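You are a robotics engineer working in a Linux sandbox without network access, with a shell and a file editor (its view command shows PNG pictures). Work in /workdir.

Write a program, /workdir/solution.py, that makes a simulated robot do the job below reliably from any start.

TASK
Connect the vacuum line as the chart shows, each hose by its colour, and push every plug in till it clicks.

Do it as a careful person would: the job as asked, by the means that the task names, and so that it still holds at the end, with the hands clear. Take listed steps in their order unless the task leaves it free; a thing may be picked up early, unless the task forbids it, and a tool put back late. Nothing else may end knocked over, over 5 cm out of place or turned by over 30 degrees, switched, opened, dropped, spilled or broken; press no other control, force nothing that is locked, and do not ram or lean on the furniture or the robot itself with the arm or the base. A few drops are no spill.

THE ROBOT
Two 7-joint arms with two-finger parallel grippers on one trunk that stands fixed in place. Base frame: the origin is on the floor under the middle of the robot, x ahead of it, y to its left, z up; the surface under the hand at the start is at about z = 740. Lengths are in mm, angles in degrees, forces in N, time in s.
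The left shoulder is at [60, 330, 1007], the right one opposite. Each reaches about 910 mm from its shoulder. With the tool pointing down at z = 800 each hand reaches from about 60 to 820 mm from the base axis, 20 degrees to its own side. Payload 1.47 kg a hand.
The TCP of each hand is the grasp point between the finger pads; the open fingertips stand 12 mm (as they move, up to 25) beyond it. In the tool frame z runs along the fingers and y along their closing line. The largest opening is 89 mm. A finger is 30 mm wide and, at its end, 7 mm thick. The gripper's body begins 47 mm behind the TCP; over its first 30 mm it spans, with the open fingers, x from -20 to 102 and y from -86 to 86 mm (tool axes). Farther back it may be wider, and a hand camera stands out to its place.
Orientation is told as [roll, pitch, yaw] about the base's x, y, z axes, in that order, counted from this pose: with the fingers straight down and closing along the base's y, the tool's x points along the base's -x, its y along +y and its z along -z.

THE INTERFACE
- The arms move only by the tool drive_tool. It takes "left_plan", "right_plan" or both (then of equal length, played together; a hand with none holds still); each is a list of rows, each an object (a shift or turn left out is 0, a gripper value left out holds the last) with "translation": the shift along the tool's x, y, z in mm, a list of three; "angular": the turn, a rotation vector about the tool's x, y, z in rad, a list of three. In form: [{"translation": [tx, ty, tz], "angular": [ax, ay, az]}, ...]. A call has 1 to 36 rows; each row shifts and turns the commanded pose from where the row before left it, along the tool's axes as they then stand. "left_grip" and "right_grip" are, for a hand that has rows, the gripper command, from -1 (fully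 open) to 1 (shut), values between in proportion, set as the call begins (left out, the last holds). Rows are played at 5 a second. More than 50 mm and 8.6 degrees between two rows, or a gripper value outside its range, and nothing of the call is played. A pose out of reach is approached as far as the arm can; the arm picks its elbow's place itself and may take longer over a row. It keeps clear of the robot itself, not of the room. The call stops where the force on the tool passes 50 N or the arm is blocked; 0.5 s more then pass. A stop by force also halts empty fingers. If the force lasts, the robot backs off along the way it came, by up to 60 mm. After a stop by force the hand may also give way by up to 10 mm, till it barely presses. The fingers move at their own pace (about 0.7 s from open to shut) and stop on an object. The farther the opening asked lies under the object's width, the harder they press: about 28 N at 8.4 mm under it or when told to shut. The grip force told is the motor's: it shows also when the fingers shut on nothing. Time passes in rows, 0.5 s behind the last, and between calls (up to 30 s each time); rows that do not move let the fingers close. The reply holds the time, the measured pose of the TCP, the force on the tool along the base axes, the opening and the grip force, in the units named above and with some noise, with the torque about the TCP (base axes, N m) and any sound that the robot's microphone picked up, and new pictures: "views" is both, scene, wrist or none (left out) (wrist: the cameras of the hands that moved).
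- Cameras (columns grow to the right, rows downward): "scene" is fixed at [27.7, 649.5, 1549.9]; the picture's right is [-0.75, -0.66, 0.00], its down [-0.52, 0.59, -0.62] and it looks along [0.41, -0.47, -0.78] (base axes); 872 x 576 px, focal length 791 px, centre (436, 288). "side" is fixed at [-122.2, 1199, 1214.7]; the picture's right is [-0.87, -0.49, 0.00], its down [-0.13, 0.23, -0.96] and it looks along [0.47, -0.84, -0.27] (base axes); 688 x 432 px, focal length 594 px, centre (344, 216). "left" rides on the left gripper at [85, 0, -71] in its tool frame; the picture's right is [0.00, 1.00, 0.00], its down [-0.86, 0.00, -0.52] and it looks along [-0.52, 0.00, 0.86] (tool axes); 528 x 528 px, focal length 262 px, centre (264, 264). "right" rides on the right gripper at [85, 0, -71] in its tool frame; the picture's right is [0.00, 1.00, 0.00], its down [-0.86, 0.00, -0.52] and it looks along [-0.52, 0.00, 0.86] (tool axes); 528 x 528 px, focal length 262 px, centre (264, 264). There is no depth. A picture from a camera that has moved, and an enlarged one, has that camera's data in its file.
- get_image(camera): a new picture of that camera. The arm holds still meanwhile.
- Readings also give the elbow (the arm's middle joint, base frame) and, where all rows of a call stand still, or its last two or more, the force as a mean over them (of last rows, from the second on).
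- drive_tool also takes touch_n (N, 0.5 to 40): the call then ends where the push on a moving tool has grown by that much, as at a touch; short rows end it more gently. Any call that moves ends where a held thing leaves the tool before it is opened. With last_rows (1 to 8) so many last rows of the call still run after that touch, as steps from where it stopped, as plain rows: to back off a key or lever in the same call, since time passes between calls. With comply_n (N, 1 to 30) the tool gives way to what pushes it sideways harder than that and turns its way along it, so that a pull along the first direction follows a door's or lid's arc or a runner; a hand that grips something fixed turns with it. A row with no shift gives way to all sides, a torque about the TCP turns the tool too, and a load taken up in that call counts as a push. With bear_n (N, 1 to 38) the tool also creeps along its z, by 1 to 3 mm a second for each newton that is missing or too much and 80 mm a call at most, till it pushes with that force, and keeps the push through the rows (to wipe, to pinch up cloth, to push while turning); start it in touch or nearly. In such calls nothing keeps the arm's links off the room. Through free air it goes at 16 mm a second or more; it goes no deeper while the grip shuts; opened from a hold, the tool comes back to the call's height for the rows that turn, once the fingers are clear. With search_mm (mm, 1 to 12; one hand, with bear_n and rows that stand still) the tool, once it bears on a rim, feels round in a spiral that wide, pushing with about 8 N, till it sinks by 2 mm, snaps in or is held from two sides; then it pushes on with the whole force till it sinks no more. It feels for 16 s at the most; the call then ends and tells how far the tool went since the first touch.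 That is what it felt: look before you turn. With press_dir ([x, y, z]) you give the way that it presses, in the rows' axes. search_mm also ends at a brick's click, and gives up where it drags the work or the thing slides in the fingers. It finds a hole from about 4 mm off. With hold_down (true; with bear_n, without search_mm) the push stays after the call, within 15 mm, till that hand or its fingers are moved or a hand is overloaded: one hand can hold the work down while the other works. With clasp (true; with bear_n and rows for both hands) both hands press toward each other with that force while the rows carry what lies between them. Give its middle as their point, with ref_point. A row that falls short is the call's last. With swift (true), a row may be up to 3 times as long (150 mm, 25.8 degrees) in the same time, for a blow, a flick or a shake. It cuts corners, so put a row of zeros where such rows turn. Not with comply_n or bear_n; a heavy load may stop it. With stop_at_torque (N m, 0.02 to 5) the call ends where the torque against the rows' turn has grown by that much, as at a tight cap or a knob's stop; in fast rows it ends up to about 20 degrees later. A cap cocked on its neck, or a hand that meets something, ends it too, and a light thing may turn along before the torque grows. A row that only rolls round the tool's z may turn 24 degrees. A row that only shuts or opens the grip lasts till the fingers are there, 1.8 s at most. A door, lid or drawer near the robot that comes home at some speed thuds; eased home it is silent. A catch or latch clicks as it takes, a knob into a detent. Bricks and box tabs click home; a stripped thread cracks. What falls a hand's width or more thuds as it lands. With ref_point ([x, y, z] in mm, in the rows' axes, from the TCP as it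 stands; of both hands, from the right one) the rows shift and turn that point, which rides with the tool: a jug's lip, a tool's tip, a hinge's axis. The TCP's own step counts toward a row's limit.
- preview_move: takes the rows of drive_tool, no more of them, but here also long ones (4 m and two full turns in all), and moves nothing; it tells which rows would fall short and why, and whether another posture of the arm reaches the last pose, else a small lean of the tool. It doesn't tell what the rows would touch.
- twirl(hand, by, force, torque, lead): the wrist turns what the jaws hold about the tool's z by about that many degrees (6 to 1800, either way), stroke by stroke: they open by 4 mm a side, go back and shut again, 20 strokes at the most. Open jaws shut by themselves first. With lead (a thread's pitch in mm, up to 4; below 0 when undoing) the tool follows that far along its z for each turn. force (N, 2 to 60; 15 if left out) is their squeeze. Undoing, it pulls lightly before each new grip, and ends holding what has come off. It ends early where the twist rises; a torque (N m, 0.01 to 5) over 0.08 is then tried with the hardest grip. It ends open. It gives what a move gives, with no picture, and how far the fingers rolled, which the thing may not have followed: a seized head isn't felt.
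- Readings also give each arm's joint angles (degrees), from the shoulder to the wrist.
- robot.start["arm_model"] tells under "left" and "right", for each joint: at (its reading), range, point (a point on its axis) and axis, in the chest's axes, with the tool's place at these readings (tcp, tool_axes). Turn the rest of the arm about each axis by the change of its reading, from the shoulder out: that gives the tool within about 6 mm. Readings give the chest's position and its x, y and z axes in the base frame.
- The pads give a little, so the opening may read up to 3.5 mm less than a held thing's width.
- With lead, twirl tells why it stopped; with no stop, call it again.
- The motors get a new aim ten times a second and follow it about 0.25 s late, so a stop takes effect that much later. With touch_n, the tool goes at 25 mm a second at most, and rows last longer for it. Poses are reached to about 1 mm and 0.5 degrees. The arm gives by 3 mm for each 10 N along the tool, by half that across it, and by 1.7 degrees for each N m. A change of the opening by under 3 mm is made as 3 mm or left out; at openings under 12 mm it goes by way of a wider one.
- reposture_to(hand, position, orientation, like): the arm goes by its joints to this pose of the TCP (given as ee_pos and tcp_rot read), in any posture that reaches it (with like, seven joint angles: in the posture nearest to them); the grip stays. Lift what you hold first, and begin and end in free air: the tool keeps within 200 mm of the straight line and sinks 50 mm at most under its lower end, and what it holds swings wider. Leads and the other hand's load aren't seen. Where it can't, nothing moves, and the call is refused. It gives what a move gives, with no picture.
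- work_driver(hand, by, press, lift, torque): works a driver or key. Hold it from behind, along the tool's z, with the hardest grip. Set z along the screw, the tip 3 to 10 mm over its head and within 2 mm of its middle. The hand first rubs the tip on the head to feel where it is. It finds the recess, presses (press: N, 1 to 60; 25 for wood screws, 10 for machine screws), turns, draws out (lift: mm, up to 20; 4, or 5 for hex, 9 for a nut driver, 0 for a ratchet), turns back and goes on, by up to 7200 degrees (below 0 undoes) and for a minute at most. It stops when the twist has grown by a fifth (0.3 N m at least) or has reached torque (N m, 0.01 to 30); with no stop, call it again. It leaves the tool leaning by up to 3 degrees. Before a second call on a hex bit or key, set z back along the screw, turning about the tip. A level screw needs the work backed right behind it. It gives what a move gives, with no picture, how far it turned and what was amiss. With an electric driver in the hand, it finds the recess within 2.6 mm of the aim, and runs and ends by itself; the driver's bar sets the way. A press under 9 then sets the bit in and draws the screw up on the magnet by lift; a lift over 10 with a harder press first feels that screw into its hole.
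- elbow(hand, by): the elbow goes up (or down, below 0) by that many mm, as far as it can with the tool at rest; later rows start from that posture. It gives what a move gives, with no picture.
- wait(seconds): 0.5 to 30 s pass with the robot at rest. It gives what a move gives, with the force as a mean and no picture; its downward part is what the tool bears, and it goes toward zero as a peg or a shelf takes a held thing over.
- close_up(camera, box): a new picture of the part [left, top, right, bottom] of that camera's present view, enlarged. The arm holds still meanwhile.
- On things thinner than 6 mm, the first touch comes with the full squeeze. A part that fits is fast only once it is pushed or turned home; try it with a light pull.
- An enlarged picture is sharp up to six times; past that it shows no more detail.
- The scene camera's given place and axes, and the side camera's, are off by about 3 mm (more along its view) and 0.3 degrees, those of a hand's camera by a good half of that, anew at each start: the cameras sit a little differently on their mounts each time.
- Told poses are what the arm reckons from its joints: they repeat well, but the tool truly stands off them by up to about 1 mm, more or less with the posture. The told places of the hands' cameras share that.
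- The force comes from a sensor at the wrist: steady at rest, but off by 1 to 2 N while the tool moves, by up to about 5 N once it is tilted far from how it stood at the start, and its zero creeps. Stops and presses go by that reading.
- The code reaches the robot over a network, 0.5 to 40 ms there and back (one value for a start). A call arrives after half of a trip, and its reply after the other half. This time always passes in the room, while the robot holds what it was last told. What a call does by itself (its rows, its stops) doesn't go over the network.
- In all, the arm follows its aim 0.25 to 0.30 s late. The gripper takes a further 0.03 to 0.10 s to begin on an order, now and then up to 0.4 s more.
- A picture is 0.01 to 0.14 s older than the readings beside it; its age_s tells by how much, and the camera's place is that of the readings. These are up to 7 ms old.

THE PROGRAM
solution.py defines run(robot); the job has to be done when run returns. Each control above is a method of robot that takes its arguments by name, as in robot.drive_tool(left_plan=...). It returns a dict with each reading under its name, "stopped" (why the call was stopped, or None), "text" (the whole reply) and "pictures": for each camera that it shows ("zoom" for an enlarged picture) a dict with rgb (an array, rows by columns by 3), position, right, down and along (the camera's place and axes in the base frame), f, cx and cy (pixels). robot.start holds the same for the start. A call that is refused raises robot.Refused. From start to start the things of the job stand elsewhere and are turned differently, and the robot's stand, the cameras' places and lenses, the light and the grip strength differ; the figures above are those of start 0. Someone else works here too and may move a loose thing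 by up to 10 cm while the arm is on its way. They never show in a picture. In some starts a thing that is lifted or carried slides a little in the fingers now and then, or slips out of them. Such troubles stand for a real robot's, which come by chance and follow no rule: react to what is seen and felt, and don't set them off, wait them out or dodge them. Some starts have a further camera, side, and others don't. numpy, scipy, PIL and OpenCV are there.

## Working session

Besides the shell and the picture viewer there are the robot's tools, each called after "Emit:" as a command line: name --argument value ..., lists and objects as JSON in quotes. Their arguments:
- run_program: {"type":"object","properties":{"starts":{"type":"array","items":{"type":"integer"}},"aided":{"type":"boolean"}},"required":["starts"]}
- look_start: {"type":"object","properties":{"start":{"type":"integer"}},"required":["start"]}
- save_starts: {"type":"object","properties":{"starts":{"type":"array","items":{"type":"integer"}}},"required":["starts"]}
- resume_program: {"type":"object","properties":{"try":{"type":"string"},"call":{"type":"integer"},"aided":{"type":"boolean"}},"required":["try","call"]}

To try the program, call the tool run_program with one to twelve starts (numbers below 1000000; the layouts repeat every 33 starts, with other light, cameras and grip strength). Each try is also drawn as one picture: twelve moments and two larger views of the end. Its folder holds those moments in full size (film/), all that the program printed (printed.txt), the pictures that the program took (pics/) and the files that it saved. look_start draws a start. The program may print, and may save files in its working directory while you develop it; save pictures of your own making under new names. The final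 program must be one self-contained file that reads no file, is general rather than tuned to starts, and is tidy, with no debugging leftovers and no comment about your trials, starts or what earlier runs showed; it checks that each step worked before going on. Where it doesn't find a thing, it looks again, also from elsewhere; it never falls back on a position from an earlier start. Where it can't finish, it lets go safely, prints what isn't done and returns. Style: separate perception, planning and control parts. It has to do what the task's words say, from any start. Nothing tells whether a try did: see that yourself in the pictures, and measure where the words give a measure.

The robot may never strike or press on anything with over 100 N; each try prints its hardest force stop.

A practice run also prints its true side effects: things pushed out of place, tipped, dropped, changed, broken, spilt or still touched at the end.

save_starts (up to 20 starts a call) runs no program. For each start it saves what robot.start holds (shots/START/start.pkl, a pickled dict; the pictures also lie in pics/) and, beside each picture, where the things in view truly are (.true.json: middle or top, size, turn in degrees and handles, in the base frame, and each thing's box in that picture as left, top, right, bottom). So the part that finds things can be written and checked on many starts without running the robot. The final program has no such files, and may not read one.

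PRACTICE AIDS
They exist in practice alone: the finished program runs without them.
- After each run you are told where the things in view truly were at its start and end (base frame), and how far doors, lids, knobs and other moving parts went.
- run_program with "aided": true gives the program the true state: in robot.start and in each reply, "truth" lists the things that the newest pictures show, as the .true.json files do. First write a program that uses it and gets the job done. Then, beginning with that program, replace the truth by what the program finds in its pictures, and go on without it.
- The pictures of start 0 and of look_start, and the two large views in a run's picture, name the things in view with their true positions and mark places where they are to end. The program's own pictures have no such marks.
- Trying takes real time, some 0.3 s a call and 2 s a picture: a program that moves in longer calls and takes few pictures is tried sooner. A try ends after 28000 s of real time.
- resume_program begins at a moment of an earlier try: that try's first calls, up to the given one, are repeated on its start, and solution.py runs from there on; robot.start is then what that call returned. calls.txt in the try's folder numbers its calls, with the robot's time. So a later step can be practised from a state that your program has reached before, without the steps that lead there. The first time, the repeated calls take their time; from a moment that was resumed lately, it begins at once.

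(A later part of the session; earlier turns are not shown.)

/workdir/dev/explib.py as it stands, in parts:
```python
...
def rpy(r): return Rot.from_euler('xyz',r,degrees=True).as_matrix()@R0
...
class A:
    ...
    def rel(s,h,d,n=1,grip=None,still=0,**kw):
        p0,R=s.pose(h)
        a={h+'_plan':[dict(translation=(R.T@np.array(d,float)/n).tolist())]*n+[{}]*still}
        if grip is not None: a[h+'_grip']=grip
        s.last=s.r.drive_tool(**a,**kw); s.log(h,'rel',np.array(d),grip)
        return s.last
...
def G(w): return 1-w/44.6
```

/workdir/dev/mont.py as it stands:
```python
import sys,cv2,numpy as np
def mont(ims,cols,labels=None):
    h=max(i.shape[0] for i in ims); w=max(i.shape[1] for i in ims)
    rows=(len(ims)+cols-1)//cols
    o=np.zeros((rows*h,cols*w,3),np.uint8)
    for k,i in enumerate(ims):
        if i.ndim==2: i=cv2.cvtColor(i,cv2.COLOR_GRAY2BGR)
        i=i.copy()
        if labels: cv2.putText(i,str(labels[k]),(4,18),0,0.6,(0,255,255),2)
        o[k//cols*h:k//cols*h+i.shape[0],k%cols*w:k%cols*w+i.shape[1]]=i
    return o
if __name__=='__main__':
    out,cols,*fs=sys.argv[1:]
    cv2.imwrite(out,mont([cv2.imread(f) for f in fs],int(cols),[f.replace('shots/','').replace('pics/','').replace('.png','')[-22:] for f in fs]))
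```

```bash
cd /workdir; head -62 runs/004_start0/printed.txt | cut -c1-260 | grep -v -E '^(left_|right_)' ; ls runs/004_start0/pics | grep png | tr '\n' ' '; python3 dev/mont.py view/a.png 3 $(ls runs/004_start0/pics/*zoom.png)
```

```text
rep [430, 300, 1000] [0, 0, 0] -> 7.3 [430.0, 300.4, 999.7] [-0.1, 0.0, 0.0] F [0.1, 0.1, 0.0] T [-0.03, 0.0, 0.0] w 88.8 0.0 [  17  -21  -11  132   -4   69 -172] []
left hand would fall short: row 3, 4 (row 3: joint 7 at its end (1 is at the shoulder); short by 0.0 mm and 41.0 degrees; no clear posture reaches the last pose from here; it does with the tool turned by [10.0, -11.0, 0.0] degrees about the base axes)
go [449. 317. 800.] [0 0 1] -> 10.3 [448.0, 316.4, 799.8] [0.0, 0.1, 1.1] F [-0.1, 0.1, 0.0] T [-0.02, -0.01, 0.0] w 32.0 0.0 [  96  -35  -96  142  -51   47 -140] []
rel [0.3 0.  0. ] None -> 11.0 [449.2, 317.0, 799.9] [0.0, 0.0, 1.2] F [0.0, 0.0, 0.0] T [-0.01, -0.01, 0.0] w 32.0 0.0 [  96  -35  -96  142  -51   47 -140] []
rel [0.3 0.  0. ] None -> 11.8 [449.4, 316.8, 800.0] [0.0, 0.0, 1.2] F [-0.1, 0.2, -0.1] T [-0.03, -0.02, 0.0] w 32.0 0.0 [  96  -35  -96  142  -51   47 -140] []
rel [0.3 0.  0. ] None -> 12.5 [449.4, 316.8, 799.9] [0.0, 0.0, 1.2] F [-0.1, 0.1, -0.1] T [-0.02, -0.01, 0.0] w 32.0 0.0 [  96  -35  -96  142  -51   47 -140] []
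rel [-0.5  0.   0. ] None -> 13.2 [449.4, 316.8, 799.9] [0.0, 0.0, 1.2] F [0.0, 0.1, -0.2] T [-0.02, 0.01, 0.0] w 32.0 0.0 [  96  -35  -96  142  -51   47 -140] []
rel [0.  0.5 0. ] None -> 14.0 [449.4, 316.8, 799.9] [0.0, 0.0, 1.2] F [0.0, 0.1, -0.2] T [-0.02, -0.01, 0.0] w 32.0 0.0 [  96  -35  -96  142  -51   47 -140] []
rel [ 0.  -0.5  0. ] None -> 14.7 [449.4, 316.8, 799.9] [0.0, 0.0, 1.2] F [-0.1, 0.1, -0.1] T [-0.02, -0.02, 0.0] w 32.0 0.0 [  96  -35  -96  142  -51   47 -140] []
rel [0.  0.  0.5] None -> 15.4 [449.4, 316.7, 801.0] [0.0, 0.0, 1.1] F [-0.2, 0.1, -0.3] T [-0.02, -0.02, 0.0] w 32.0 0.1 [  96  -35  -96  142  -51   47 -140] []
rel [ 0.   0.  -0.5] None -> 16.2 [449.6, 316.9, 799.7] [0.0, 0.0, 1.2] F [0.0, 0.1, -0.1] T [-0.01, -0.01, 0.0] w 32.0 0.0 [  96  -35  -96  142  -51   47 -140] []
rel [0 0 0] None -> 16.9 [449.5, 316.7, 799.8] [0.0, 0.0, 1.2] F [0.1, 0.1, -0.2] T [-0.01, 0.01, 0.0] w 32.0 0.1 [  96  -35  -96  142  -51   47 -140] []
go [449. 317. 800.] [0 0 1] -> 17.6 [448.6, 317.3, 800.9] [0.0, 0.0, 0.6] F [0.0, 0.1, -0.1] T [-0.01, 0.0, 0.0] w 32.0 0.0 [  96  -35  -96  142  -51   47 -141] []
go [449.  317.  766.5] [0 0 1] -> 19.5 [449.4, 316.6, 765.8] [0.0, 0.1, 1.2] F [0.1, -0.1, 0.0] T [0.0, 0.01, 0.0] w 32.0 0.1 [ 104  -37 -106  141  -57   43 -137] []
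rel [0 0 0] 1 -> 20.7 [448.9, 317.3, 765.7] [0.0, 0.1, 1.2] F [0.0, 0.1, -0.1] T [-0.02, -0.01, 0.0] w 16.4 27.6 [ 104  -36 -106  141  -57   43 -137] []
  truth [([458.0, 317.0, 749.0], -89.0, 90), ([460.0, 201.0, 749.0], -89.0, 90)]
rel [ 0.   0.  31.5] None -> 21.8 [449.0, 316.7, 797.6] [0.0, 0.1, 1.2] F [0.4, -0.2, -0.1] T [0.02, 0.04, 0.0] w 16.4 27.8 [  97  -35  -97  142  -51   47 -140] []
  truth [([458.0, 317.0, 781.0], -89.0, 90), ([460.0, 201.0, 749.0], -89.0, 90)]
go [462. 306. 798.] [0.  0.  1.8] -> 22.6 [462.0, 306.7, 798.4] [0.0, 0.1, 1.8] F [0.1, 0.1, -0.4] T [-0.01, 0.02, -0.01] w 16.4 27.9 [ 102  -36  -99  139  -51   48 -138] []
go [462. 306. 798.] [0.  0.  1.8] -> 23.3 [462.7, 305.6, 797.3] [0.1, -0.1, 1.8] F [0.1, 0.1, -0.1] T [0.02, 0.0, 0.0] w 16.4 27.6 [ 102  -36 -100  139  -51   47 -138] []
  truth [([472.0, 306.0, 780.0], -88.0, 90), ([460.0, 201.0, 749.0], -88.0, 90)]
rel [2.  0.1 0. ] None -> 24.1 [464.0, 305.1, 797.5] [0.3, -0.2, 1.7] F [-0.1, 0.0, -0.3] T [0.0, -0.02, -0.01] w 16.4 27.8 [ 103  -36 -100  139  -52   47 -138] []
rel [2.  0.1 0. ] None -> 24.8 [466.3, 305.8, 797.5] [0.3, -0.2, 1.7] F [0.0, 0.1, -0.5] T [-0.02, -0.01, -0.01] w 16.4 28.1 [ 103  -36 -100  138  -52   48 -138] []
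rel [2.  0.1 0. ] None -> 25.6 [467.9, 305.9, 797.3] [0.3, -0.2, 1.7] F [0.0, 0.0, -0.4] T [-0.01, 0.0, 0.0] w 16.4 27.7 [ 104  -36 -101  138  -52   48 -138] []
rel [2.  0.1 0. ] None -> 26.3 [469.9, 305.7, 797.2] [0.3, -0.2, 1.7] F [0.0, 0.1, -0.4] T [-0.01, 0.0, -0.01] w 16.4 27.9 [ 104  -36 -101  137  -52   48 -138] []
rel [2.  0.1 0. ] None -> 27.0 [472.1, 305.4, 797.0] [0.3, -0.2, 1.7] F [-0.1, 0.2, -0.5] T [-0.03, -0.01, 0.0] w 16.4 27.4 [ 104  -36 -102  137  -52   48 -138] []
rel [2.  0.1 0. ] None -> 27.8 [474.6, 305.6, 797.6] [0.3, -0.2, 1.7] F [-0.2, 0.2, -0.3] T [-0.03, -0.03, -0.01] w 16.4 27.8 [ 105  -36 -102  136  -52   48 -138] []
rel [2.  0.1 0. ] None -> 28.5 [476.1, 305.4, 797.3] [0.3, -0.2, 1.7] F [0.0, 0.1, -0.4] T [-0.03, 0.0, 0.0] w 16.4 28.4 [ 105  -36 -102  136  -52   48 -138] []
rel [2.  0.1 0. ] None -> 29.2 [478.6, 306.0, 797.5] [0.3, -0.2, 1.7] F [-0.1, 0.1, -0.4] T [-0.02, -0.02, 0.0] w 16.4 28.2 [ 106  -37 -102  136  -52   48 -138] []
rel [2.  0.1 0. ] None -> 29.9 [479.7, 306.1, 797.3] [0.3, -0.2, 1.7] F [-0.1, 0.0, -0.4] T [-0.02, -0.02, -0.01] w 16.4 27.8 [ 106  -37 -103  135  -52   48 -138] []
rel [2.  0.1 0. ] None -> 30.7 [481.0, 306.1, 797.0] [0.3, 0.0, 1.6] F [-3.5, -0.2, -0.3] T [-0.02, 0.03, -0.01] w 16.4 27.5 [ 107  -37 -103  135  -52   49 -138] []
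rel [2.  0.1 0. ] None -> 31.4 [481.5, 306.0, 797.0] [0.4, 0.1, 1.7] F [-5.0, 0.4, 0.2] T [-0.02, 0.04, 0.01] w 16.4 28.0 [ 107  -37 -103  135  -52   49 -138] []
rel [2.  0.1 0. ] None -> 32.1 [482.5, 305.9, 797.2] [0.3, 0.3, 1.6] F [-8.7, -0.4, 2.3] T [-0.01, 0.06, -0.01] w 16.4 28.3 [ 108  -37 -104  134  -51   49 -139] []
rel [2.  0.1 0. ] None -> 32.9 [486.2, 305.9, 797.2] [0.3, 0.0, 1.6] F [-5.6, 0.1, 1.4] T [-0.03, 0.04, 0.0] w 16.4 27.9 [ 108  -37 -104  134  -51   49 -139] []
rel [2.  0.1 0. ] None -> 33.6 [486.4, 306.0, 797.3] [0.3, 0.2, 1.6] F [-7.2, 0.1, 1.2] T [-0.04, 0.08, 0.0] w 16.4 28.3 [ 108  -37 -104  134  -51   49 -139] []
rel [2.  0.1 0. ] None -> 34.3 [487.1, 305.8, 797.1] [0.4, 0.2, 1.6] F [-11.2, 0.7, 4.9] T [0.0, 0.04, 0.03] w 16.4 28.0 [ 109  -37 -105  133  -51   49 -139] []
rel [2.  0.1 0. ] None -> 35.1 [488.0, 305.9, 797.3] [0.4, 0.3, 1.6] F [-15.0, 1.3, 6.8] T [0.01, 0.03, 0.05] w 16.4 28.4 [ 109  -37 -105  133  -51   50 -139] []
rel [2.  0.1 0. ] None -> 35.8 [488.5, 306.0, 797.4] [0.5, 0.5, 1.6] F [-18.9, 0.7, 8.9] T [0.02, 0.05, 0.04] w 16.4 27.8 [ 109  -37 -105  133  -51   50 -139] []
rel [2.  0.1 0. ] None -> 36.5 [488.9, 305.7, 797.4] [0.5, 0.6, 1.6] F [-22.0, 1.1, 9.9] T [0.03, 0.08, 0.04] w 16.4 27.6 [ 110  -37 -105  133  -51   50 -139] []
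rel [2.  0.1 0. ] None -> 37.3 [493.2, 306.0, 797.3] [0.4, 0.6, 1.6] F [-16.6, 0.7, 5.7] T [0.0, 0.12, 0.04] w 16.4 27.8 [ 110  -38 -106  132  -51   50 -139] ['heard: snap']
rel [2.  0.1 0. ] None -> 38.0 [493.2, 305.9, 797.2] [0.5, 0.5, 1.7] F [-22.3, 2.3, 9.9] T [0.02, 0.03, 0.06] w 16.4 27.9 [ 110  -38 -106  132  -51   50 -139] []
time: 38.0
left joints allow a turn about the tool's z of: [40.0, -340.0]
chest position: [-0.6, 0.0, 1006.9]
chest axes: [[1.0, 0.0, 0.0007], [0.0, 1.0, 0.0001], [-0.0007, -0.0001, 1.0]]
dict_keys(['stopped', 'text', 'time', 'left_ee_pos', 'left_tcp_rot', 'left_wrist_force', 'left_torque', 'left_gripper_width', 'left_finger_force', 'left_joint angles', 'left_elbow', 'right_ee_pos', 'right_tcp_rot', 'right_wrist_force', 'right_torque', 'right_g
000_left.png 000_right.png 000_scene.png 000_side.png 017_left.png 019_left.png 020_zoom.png 022_left.png 023_zoom.png 027_left.png 028_zoom.png 029_zoom.png 030_zoom.png 053_left.png 054_zoom.png 055_zoom.png 056_zoom.png 063_left.png 064_zoom.png 
```

View /workdir/view/a.png

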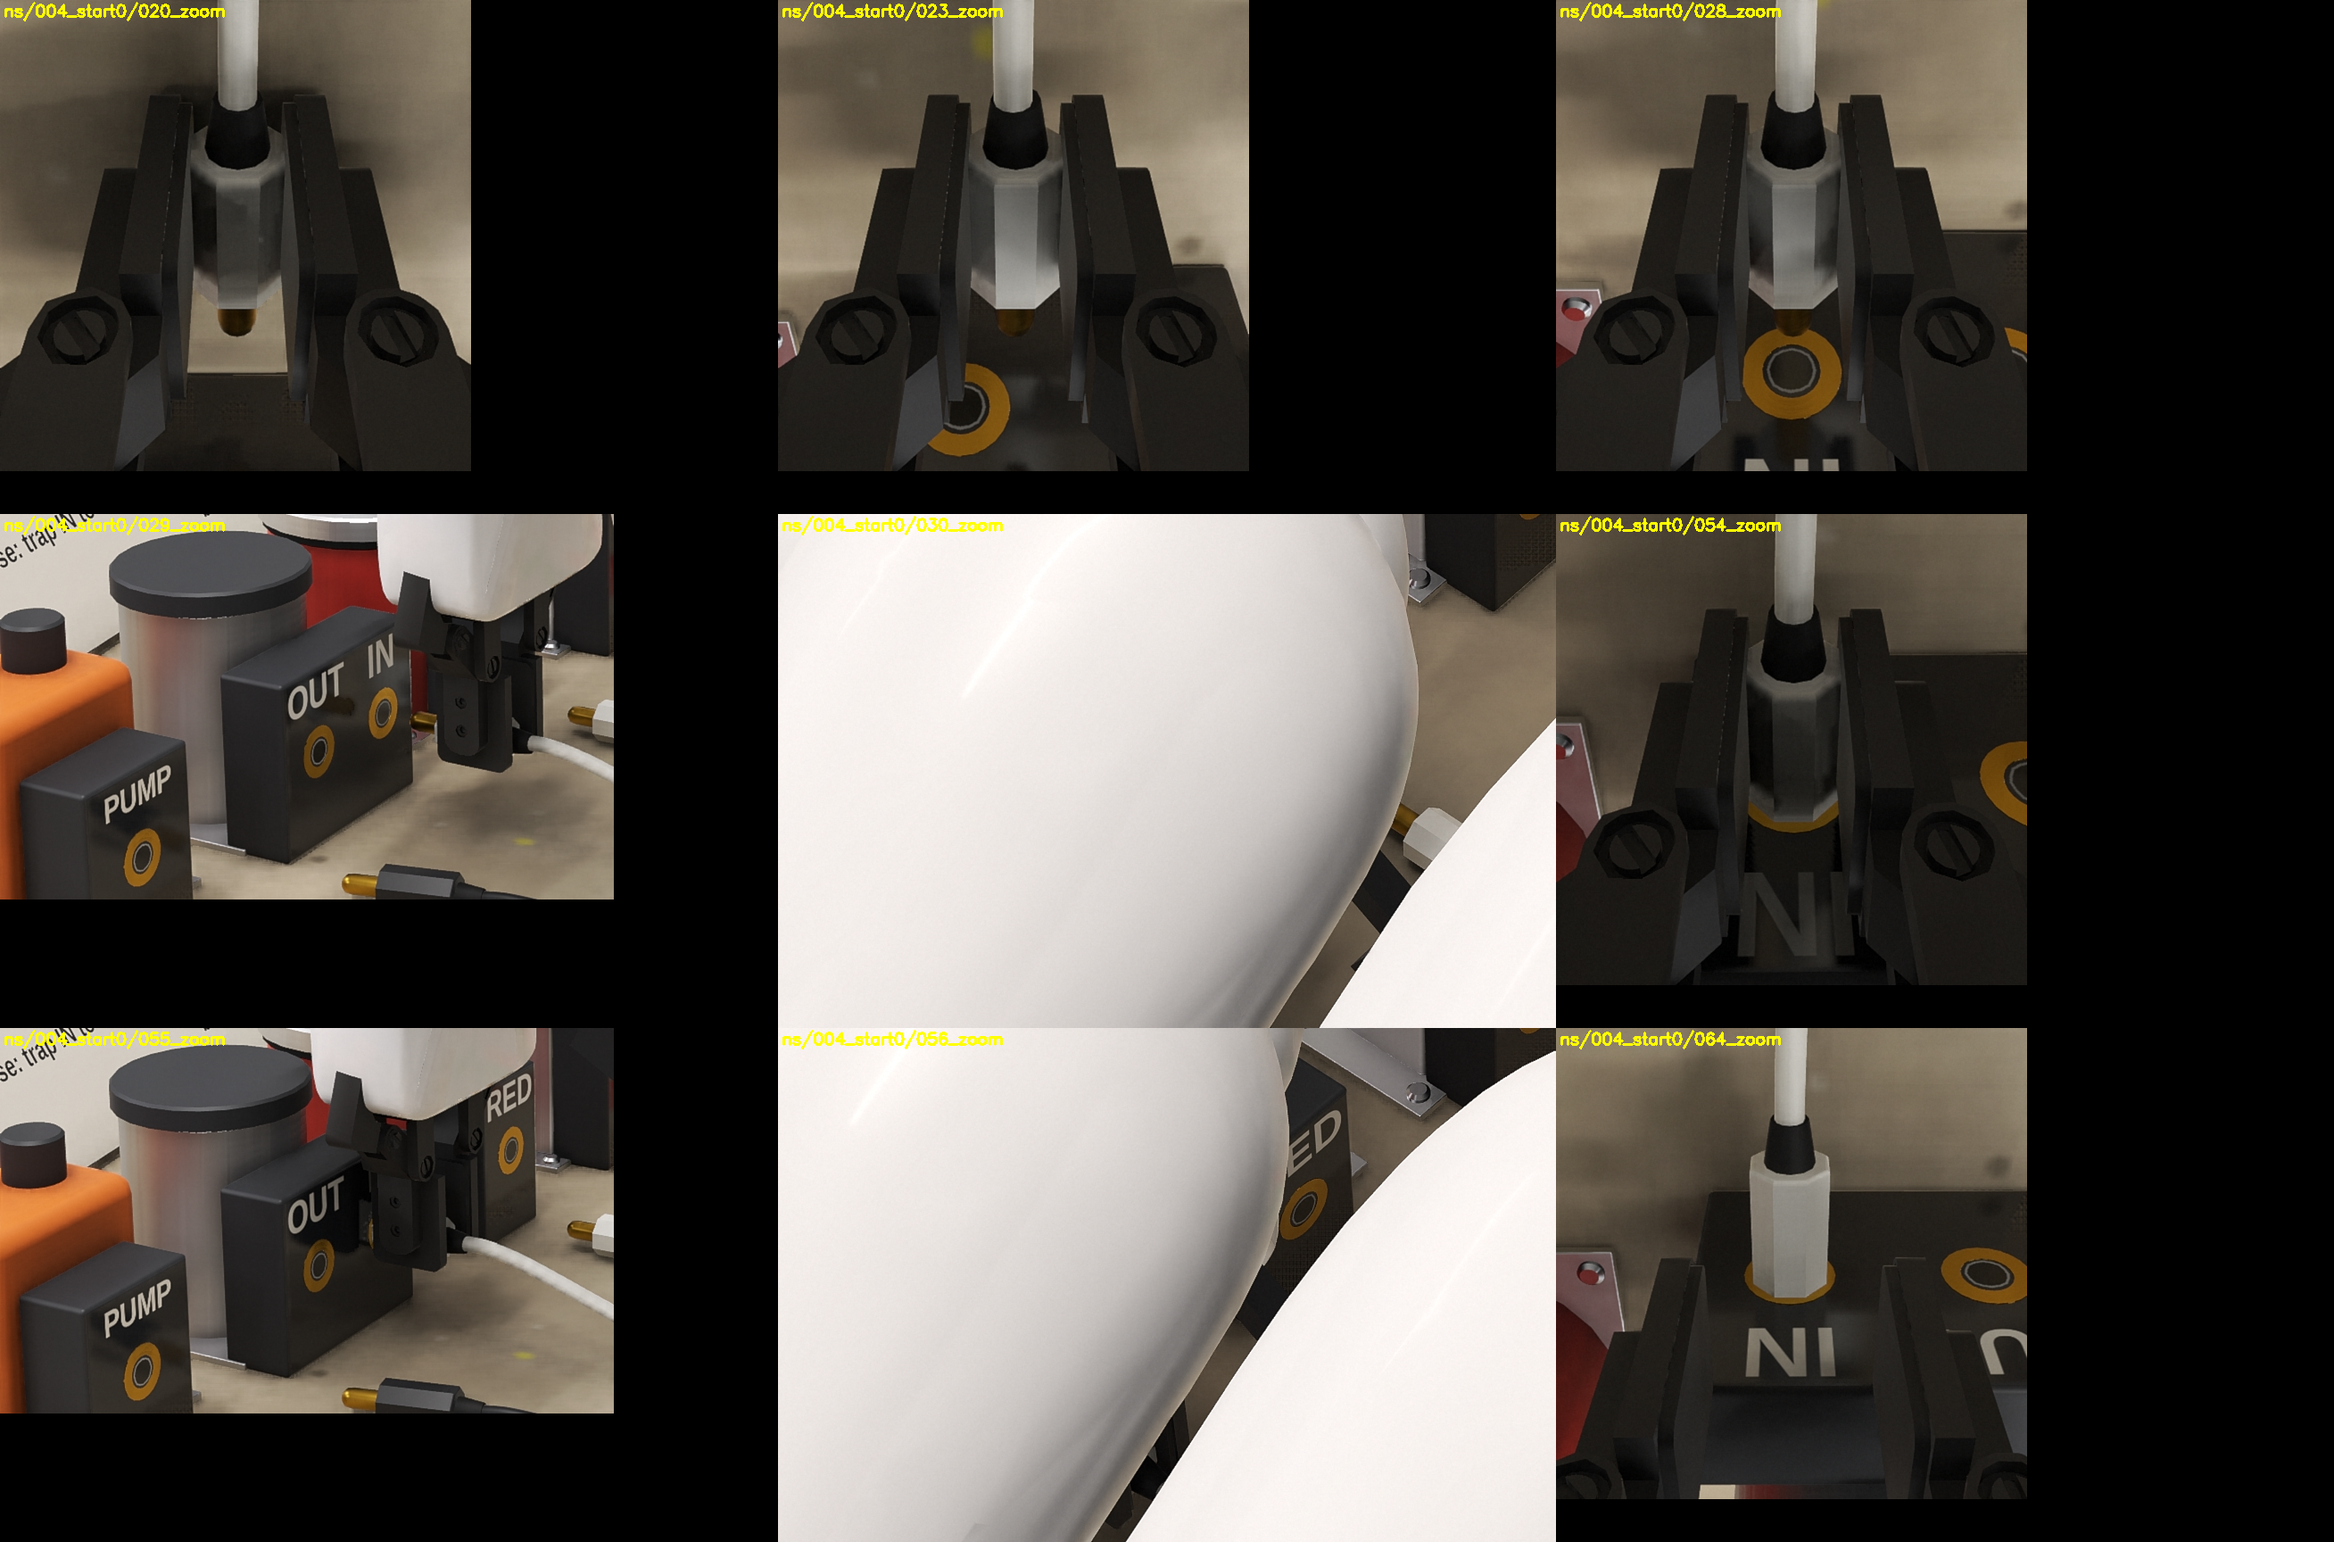

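```bash
cd /workdir; mkdir -p src
cat > dev/kin0.py <<'E'
class Kinematics:
    def __init__(self, model, chest):
        self.rest = np.array(model["at"], float)
        self.low, self.high = np.array(model["range"], float).T
        self.points = np.array(model["point"], float) + chest
        self.axes = np.array(model["axis"], float)
        self.tcp = np.array(model["tcp"], float) + chest
        self.tool = np.array(model["tool_axes"], float).T
    def forward(self, q):
        turns = Rot.from_rotvec(self.axes * np.radians(q - self.rest)[:, None]).as_matrix()
        R, t = np.eye(3), np.zeros(3); joints=[]
        for turn, point in zip(turns, self.points):
            joints.append(R @ point + t)
            t = t + R @ (point - turn @ point)
            R = R @ turn
        return R @ self.tcp + t, R @ self.tool, joints
    def solve(self, pos, axes, seed, soft=1.0):
        margin = 0.1 * (self.high - self.low)
        def res(q):
            p, R, j = self.forward(q)
            side = np.cross([0, 0, 1], j[5] - j[0]); side /= np.linalg.norm(side)
            over = np.maximum(0, np.maximum(q - self.high + margin, self.low + margin - q))
            return np.r_[p - pos, 200 * (R - axes).ravel(), soft * 0.1 * over, 0.004 * (j[3] - j[0]) @ side, 0.002*(q-seed)]
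        seed = np.clip(seed, self.low + 4, self.high - 4)
        f = least_squares(res, seed, bounds=(self.low + 3, self.high - 3), max_nfev=60)
        return f.x, np.linalg.norm(f.fun[:12])
E
cat dev/explib.py dev/kin0.py - > solution.py <<'E'
def run(robot):
    a=A(robot)
    K={h:Kinematics(robot.start['arm_model'][h],np.array(robot.start['chest position'])) for h in ('left','right')}
    def rep(h,p,rot):
        q,e=K[h].solve(np.array(p,float),rpy(rot),np.array([20,-10,0,110,0,80,-150.]),soft=0); print(q,e)
        a.rep(h,p,rot,q.tolist())
    order=['left','right'] if robot.start['left_ee_pos'][1]<-robot.start['right_ee_pos'][1] else ['right','left']
    for h in order:
        s=1 if h=='left' else -1
        rep(h,[400,200*s,1050],[0,-20,0])
    for h in ('left','right'):
        robot.get_image(camera=h)
        for u in (0,248): robot.close_up(camera=h,box=[u,90,u+280,370])
    h='left'
    rep(h,[520,130,1100],[0,-50,-5])
    robot.get_image(camera=h)
    robot.close_up(camera=h,box=[132,100,396,364])
    rep(h,[400,200,1050],[0,0,0])
    for h in ('left','right'):
        s=1 if h=='left' else -1
        rep(h,[380,200*s,1050],[0,25,0])
        a.rel(h,[0,0,0],grip=G(26),views='wrist')
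E
```

```text
(no output)
```

Emit:
run_program --starts '[0,5,30,29,13,9,16,21,135,259,372,486]'

```text
start 0: the program ran to its end; ended at 19 s after 16 calls; force stops 0; side effects: none; picture: runs/005_start0/film.png
truly, at the start (base frame, mm): black hose middle [317.0, 411.0, 744.0]; black hose plug middle [418.0, 497.0, 749.0], turned -76.0 degrees; black hose plug middle [447.0, 385.0, 749.0], turned -76.0 degrees; white hose middle [340.0, 257.0, 744.0]; white hose plug middle [458.0, 317.0, 749.0], turned -89.0 degrees; white hose plug middle [460.0, 201.0, 749.0], turned -89.0 degrees; red hose middle [347.0, -8.0, 746.0]; red hose plug middle [473.0, 27.0, 749.0], turned -99.0 degrees; red hose plug middle [456.0, -85.0, 749.0], turned -100.0 degrees; green hose middle [260.0, 23.0, 744.0]; green hose plug middle [373.0, 92.0, 749.0], turned -84.0 degrees; green hose plug middle [385.0, -23.0, 749.0], turned -85.0 degrees; blue hose middle [310.0, -282.0, 744.0]; blue hose plug middle [401.0, -186.0, 749.0], turned -70.0 degrees; blue hose plug middle [442.0, -295.0, 749.0], turned -70.0 degrees
truly, at the end (base frame, mm): black hose middle [317.0, 411.0, 744.0]; black hose plug middle [418.0, 497.0, 749.0], turned -76.0 degrees; black hose plug middle [447.0, 385.0, 749.0], turned -76.0 degrees; white hose middle [340.0, 257.0, 744.0]; white hose plug middle [458.0, 317.0, 749.0], turned -89.0 degrees; white hose plug middle [460.0, 201.0, 749.0], turned -89.0 degrees; red hose middle [347.0, -8.0, 746.0]; red hose plug middle [473.0, 27.0, 749.0], turned -99.0 degrees; red hose plug middle [456.0, -85.0, 749.0], turned -100.0 degrees; green hose middle [260.0, 23.0, 744.0]; green hose plug middle [373.0, 92.0, 749.0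], turned -84.0 degrees; green hose plug middle [385.0, -23.0, 749.0], turned -85.0 degrees; blue hose middle [310.0, -282.0, 744.0]; blue hose plug middle [401.0, -186.0, 749.0], turned -70.0 degrees; blue hose plug middle [442.0, -295.0, 749.0], turned -70.0 degrees
[  25.4  -37.5    0.1  142.2   -9.9   57.4 -150.5] 8.100873215251545e-05
rep [400, -200, 1050] [0, -20, 0] -> 2.2 [400.3, -199.6, 1049.8] [-0.1, -19.9, 0.3] F [0.2, -0.4, -0.1] T [0.05, 0.02, 0.01] w 88.8 0.0 [  27  -37   -1  142  -11   58 -150] []
[  25.4  -37.5    0.1  142.2  -10.    57.5 -150.5] 0.0006441488178920449
rep [400, 200, 1050] [0, -20, 0] -> 9.1 [400.5, 200.3, 1050.4] [-0.1, -20.0, 0.0] F [0.0, 0.2, 0.0] T [-0.04, -0.02, -0.02] w 88.8 0.1 [  27  -38   -1  142  -11   58 -150] []
[  24.1  -23.4    1.3  138.   -42.3   22.8 -126.2] 0.0006698993165670845
rep [520, 130, 1100] [0, -50, -5] -> 10.6 [519.8, 129.5, 1099.2] [0.3, -49.9, -5.2] F [0.1, 0.4, -0.2] T [-0.06, -0.05, -0.06] w 88.8 0.1 [  24  -23    1  138  -42   23 -126] []
[  21.   -22.4   -0.1  125.4   -0.    77.1 -159. ] 0.0006401068241407035
rep [400, 200, 1050] [0, 0, 0] -> 12.4 [400.1, 199.9, 1050.0] [0.2, 0.0, 0.1] F [0.0, 0.1, 0.3] T [-0.02, 0.0, 0.0] w 88.8 0.1 [  21  -22    0  125    0   77 -159] []
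[  18.6   -5.7   -1.7  108.4    7.   101.3 -163.2] 0.0006399393591285503
rep [380, 200, 1050] [0, 25, 0] -> 13.6 [379.7, 199.6, 1050.0] [-0.1, 24.9, -0.1] F [-0.1, -0.1, 0.3] T [0.01, 0.01, 0.02] w 88.8 0.1 [  20   -6   -3  108    7  101 -163] []
rel [0 0 0] 0.4170403587443946 -> 14.9 [379.7, 200.3, 1049.9] [0.0, 25.2, 0.1] F [-0.1, 0.1, -0.3] T [0.0, 0.03, 0.02] w 26.0 0.0 [  20   -6   -3  108    7  101 -163] []
[  18.6   -5.7   -1.7  108.4    7.1  101.3 -163.1] 3.402075178319281e-05
rep [380, -200, 1050] [0, 25, 0] -> 17.4 [379.7, -200.2, 1049.8] [-0.1, 25.0, -0.2] F [0.4, -0.3, 0.0] T [0.03, 0.06, 0.0] w 88.8 0.2 [  19   -6   -2  108    7  101 -163] []
rel [0 0 0] 0.4170403587443946 -> 18.7 [379.3, -200.3, 1050.1] [-0.1, 24.9, -0.1] F [0.3, 0.3, -0.1] T [-0.04, 0.05, 0.03] w 26.0 0.1 [  19   -6   -2  108    7  101 -163] []

start 5: the program ran to its end; ended at 14 s after 16 calls; force stops 0; side effects: none; picture: runs/005_start5/film.png
truly, at the start (base frame, mm): black hose middle [541.0, 269.0, 752.0]; black hose plug middle [658.0, 331.0, 756.0], turned -88.0 degrees; black hose plug middle [662.0, 215.0, 756.0], turned -88.0 degrees; white hose middle [543.0, 88.0, 754.0]; white hose plug middle [649.0, 157.0, 756.0], turned -85.0 degrees; white hose plug middle [675.0, 50.0, 756.0], turned -83.0 degrees; red hose middle [556.0, 79.0, 754.0]; red hose plug middle [690.0, 93.0, 756.0], turned -106.0 degrees; red hose plug middle [645.0, -21.0, 756.0], turned -113.0 degrees; green hose middle [570.0, -141.0, 752.0]; green hose plug middle [681.0, -78.0, 756.0], turned -83.0 degrees; green hose plug middle [689.0, -150.0, 756.0], turned -67.0 degrees; blue hose middle [617.0, -272.0, 752.0]; blue hose plug middle [750.0, -276.0, 756.0],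 turned -115.0 degrees; blue hose plug middle [696.0, -378.0, 756.0], turned -118.0 degrees
truly, at the end (base frame, mm): black hose middle [541.0, 269.0, 752.0]; black hose plug middle [658.0, 331.0, 756.0], turned -88.0 degrees; black hose plug middle [662.0, 215.0, 756.0], turned -88.0 degrees; white hose middle [543.0, 88.0, 754.0]; white hose plug middle [649.0, 157.0, 756.0], turned -85.0 degrees; white hose plug middle [675.0, 50.0, 756.0], turned -83.0 degrees; red hose middle [556.0, 79.0, 754.0]; red hose plug middle [690.0, 93.0, 756.0], turned -106.0 degrees; red hose plug middle [645.0, -21.0, 756.0], turned -113.0 degrees; green hose middle [570.0, -141.0, 752.0]; green hose plug middle [681.0, -78.0, 756.0], turned -83.0 degrees; green hose plug middle [689.0, -150.0, 756.0], turned -67.0 degrees; blue hose middle [617.0, -272.0, 752.0]; blue hose plug middle [750.0, -276.0, 756.0], turned -115.0 degrees; blue hose plug middle [696.0, -378.0, 756.0], turned -118.0 degrees
[  25.4  -37.4    0.1  142.1  -10.    57.5 -150.5] 0.0001182768892664354
rep [400, 200, 1050] [0, -20, 0] -> 2.1 [400.2, 200.1, 1049.7] [-0.1, -19.8, -0.1] F [0.2, 0.1, 0.2] T [-0.03, 0.03, 0.0] w 88.7 0.0 [  27  -37   -1  142  -11   58 -150] []
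[  25.3  -37.4    0.1  142.1  -10.    57.5 -150.5] 8.060115909206428e-05
rep [400, -200, 1050] [0, -20, 0] -> 4.2 [400.0, -200.2, 1049.7] [0.0, -20.0, -0.1] F [0.5, 0.3, -0.1] T [-0.03, 0.06, -0.01] w 88.7 0.1 [  27  -38   -1  142  -11   58 -150] []
[  24.1  -23.3    1.3  138.   -42.3   22.8 -126.2] 0.00021840154280254793
rep [520, 130, 1100] [0, -50, -5] -> 6.0 [519.9, 129.8, 1100.8] [0.3, -50.0, -5.1] F [0.3, 0.0, 0.7] T [-0.03, 0.07, 0.0] w 88.7 0.1 [  25  -23    1  138  -43   23 -126] []
[  21.   -22.4   -0.1  125.3   -0.    77.1 -159. ] 9.38329734903502e-05
rep [400, 200, 1050] [0, 0, 0] -> 7.9 [399.8, 199.5, 1049.9] [0.1, -0.3, -0.2] F [0.1, 0.0, 0.1] T [0.0, 0.01, 0.0] w 88.7 0.0 [  21  -23    0  126    0   77 -159] []
[  18.6   -5.7   -1.7  108.2    7.   101.4 -163.1] 9.283767245011017e-05
rep [380, 200, 1050] [0, 25, 0] -> 9.2 [380.0, 200.1, 1050.1] [-0.1, 24.8, -0.1] F [-0.4, 0.0, 0.3] T [0.01, -0.04, 0.0] w 88.7 0.1 [  20   -6   -3  108    7  101 -163] []
rel [0 0 0] 0.4170403587443946 -> 10.6 [380.0, 200.5, 1049.8] [0.0, 25.2, 0.0] F [0.1, -0.1, 0.0] T [0.04, 0.0, -0.01] w 26.0 0.1 [  20   -6   -3  108    7  102 -163] []
[  18.6   -5.7   -1.8  108.3    7.   101.4 -163.2] 3.362112559773344e-05
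rep [380, -200, 1050] [0, 25, 0] -> 12.3 [380.1, -199.8, 1049.8] [-0.3, 24.9, 0.0] F [0.1, 0.4, -0.2] T [-0.06, 0.02, 0.02] w 88.7 0.0 [  19   -6   -2  108    7  101 -163] []
rel [0 0 0] 0.4170403587443946 -> 13.7 [380.2, -200.2, 1050.5] [0.0, 25.2, 0.1] F [0.2, 0.1, -0.2] T [-0.01, 0.04, 0.0] w 26.0 0.0 [  19   -6   -2  108    7  102 -163] []

start 30: the program ran to its end; ended at 12 s after 16 calls; force stops 0; side effects: none; picture: runs/005_start30/film.png
truly, at the start (base frame, mm): black hose middle [452.0, 223.0, 739.0]; black hose plug middle [523.0, 340.0, 742.0], turned -56.0 degrees; black hose plug middle [579.0, 239.0, 743.0], turned -54.0 degrees; white hose middle [514.0, 128.0, 740.0]; white hose plug middle [637.0, 176.0, 742.0], turned -95.0 degrees; white hose plug middle [629.0, 61.0, 742.0], turned -94.0 degrees; red hose middle [530.0, -54.0, 738.0]; red hose plug middle [649.0, 5.0, 742.0], turned -89.0 degrees; red hose plug middle [650.0, -111.0, 742.0], turned -89.0 degrees; green hose middle [541.0, -201.0, 740.0]; green hose plug middle [585.0, -73.0, 742.0], turned -42.0 degrees; green hose plug middle [667.0, -162.0, 742.0], turned -48.0 degrees; blue hose middle [500.0, -298.0, 736.0]; blue hose plug middle [592.0, -201.0, 742.0], turned -69.0 degrees; blue hose plug middle [632.0, -315.0, 742.0], turned -71.0 degrees
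truly, at the end (base frame, mm): black hose middle [452.0, 223.0, 739.0]; black hose plug middle [523.0, 340.0, 742.0], turned -56.0 degrees; black hose plug middle [579.0, 239.0, 743.0], turned -54.0 degrees; white hose middle [514.0, 128.0, 740.0]; white hose plug middle [637.0, 176.0, 742.0], turned -95.0 degrees; white hose plug middle [629.0, 61.0, 742.0], turned -94.0 degrees; red hose middle [530.0, -54.0, 738.0]; red hose plug middle [649.0, 5.0, 742.0], turned -89.0 degrees; red hose plug middle [650.0, -111.0, 742.0], turned -89.0 degrees; green hose middle [541.0, -201.0, 740.0]; green hose plug middle [585.0, -73.0, 742.0], turned -42.0 degrees; green hose plug middle [667.0, -162.0, 742.0], turned -48.0 degrees; blue hose middle [500.0, -298.0, 736.0]; blue hose plug middle [592.0, -201.0, 742.0], turned -69.0 degrees; blue hose plug middle [632.0, -315.0, 742.0], turned -71.0 degrees
[  25.4  -37.4    0.1  142.2  -10.    57.4 -150.4] 7.992442846764621e-05
rep [400, 200, 1050] [0, -20, 0] -> 1.3 [400.1, 200.1, 1050.0] [0.0, -19.8, -0.1] F [-1.1, 0.4, 0.0] T [-0.08, -0.15, -0.01] w 88.7 0.0 [  27  -37   -1  142  -11   58 -150] []
[  25.3  -37.4    0.1  142.2   -9.9   57.4 -150.5] 0.0007481058548566261
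rep [400, -200, 1050] [0, -20, 0] -> 3.2 [400.1, -200.0, 1049.5] [-0.1, -19.8, 0.0] F [-0.5, -0.2, 0.1] T [0.03, -0.05, 0.05] w 88.7 0.2 [  26  -37   -1  142  -11   58 -150] []
[  24.2  -23.3    1.3  138.   -42.4   22.8 -126.1] 0.00020087947516276433
rep [520, 130, 1100] [0, -50, -5] -> 4.8 [519.9, 130.0, 1099.8] [0.4, -49.9, -5.2] F [-2.7, 1.4, 0.1] T [-0.16, -0.24, -0.14] w 88.7 0.0 [  25  -23    1  138  -43   23 -126] []
[  21.1  -22.4   -0.1  125.3   -0.    77.  -159. ] 3.456956184879306e-05
rep [400, 200, 1050] [0, 0, 0] -> 6.6 [400.1, 200.1, 1049.8] [-0.1, 0.0, -0.2] F [0.1, 0.2, 0.3] T [-0.03, 0.02, 0.0] w 88.7 0.1 [  22  -22   -1  125    0   77 -159] []
[  18.6   -5.7   -1.7  108.3    7.   101.3 -163.1] 3.1551688797137745e-05
rep [380, 200, 1050] [0, 25, 0] -> 7.9 [379.6, 199.8, 1050.4] [0.1, 25.0, 0.2] F [1.4, -0.7, 0.2] T [0.09, 0.16, -0.05] w 88.7 0.0 [  22   -6   -4  108    7  101 -163] []
rel [0 0 0] 0.4170403587443946 -> 9.3 [379.7, 199.9, 1050.1] [0.1, 25.0, 0.2] F [1.3, -0.5, 0.2] T [0.06, 0.16, -0.03] w 26.1 0.0 [  22   -6   -4  108    7  101 -163] []
[  18.6   -5.7   -1.8  108.3    7.   101.3 -163.2] 0.0007444948325969033
rep [380, -200, 1050] [0, 25, 0] -> 10.9 [380.1, -200.0, 1050.0] [0.0, 24.8, 0.0] F [0.6, 0.1, 0.0] T [-0.02, 0.05, -0.02] w 88.7 0.0 [  20   -6   -3  108    7  101 -163] []
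rel [0 0 0] 0.4170403587443946 -> 12.3 [380.0, -200.1, 1049.9] [0.0, 24.9, 0.0] F [0.5, 0.2, 0.0] T [-0.03, 0.05, -0.03] w 26.1 0.1 [  20   -6   -3  108    7  101 -163] []

start 29: the program ran to its end; ended at 12 s after 16 calls; force stops 0; side effects: none; picture: runs/005_start29/film.png
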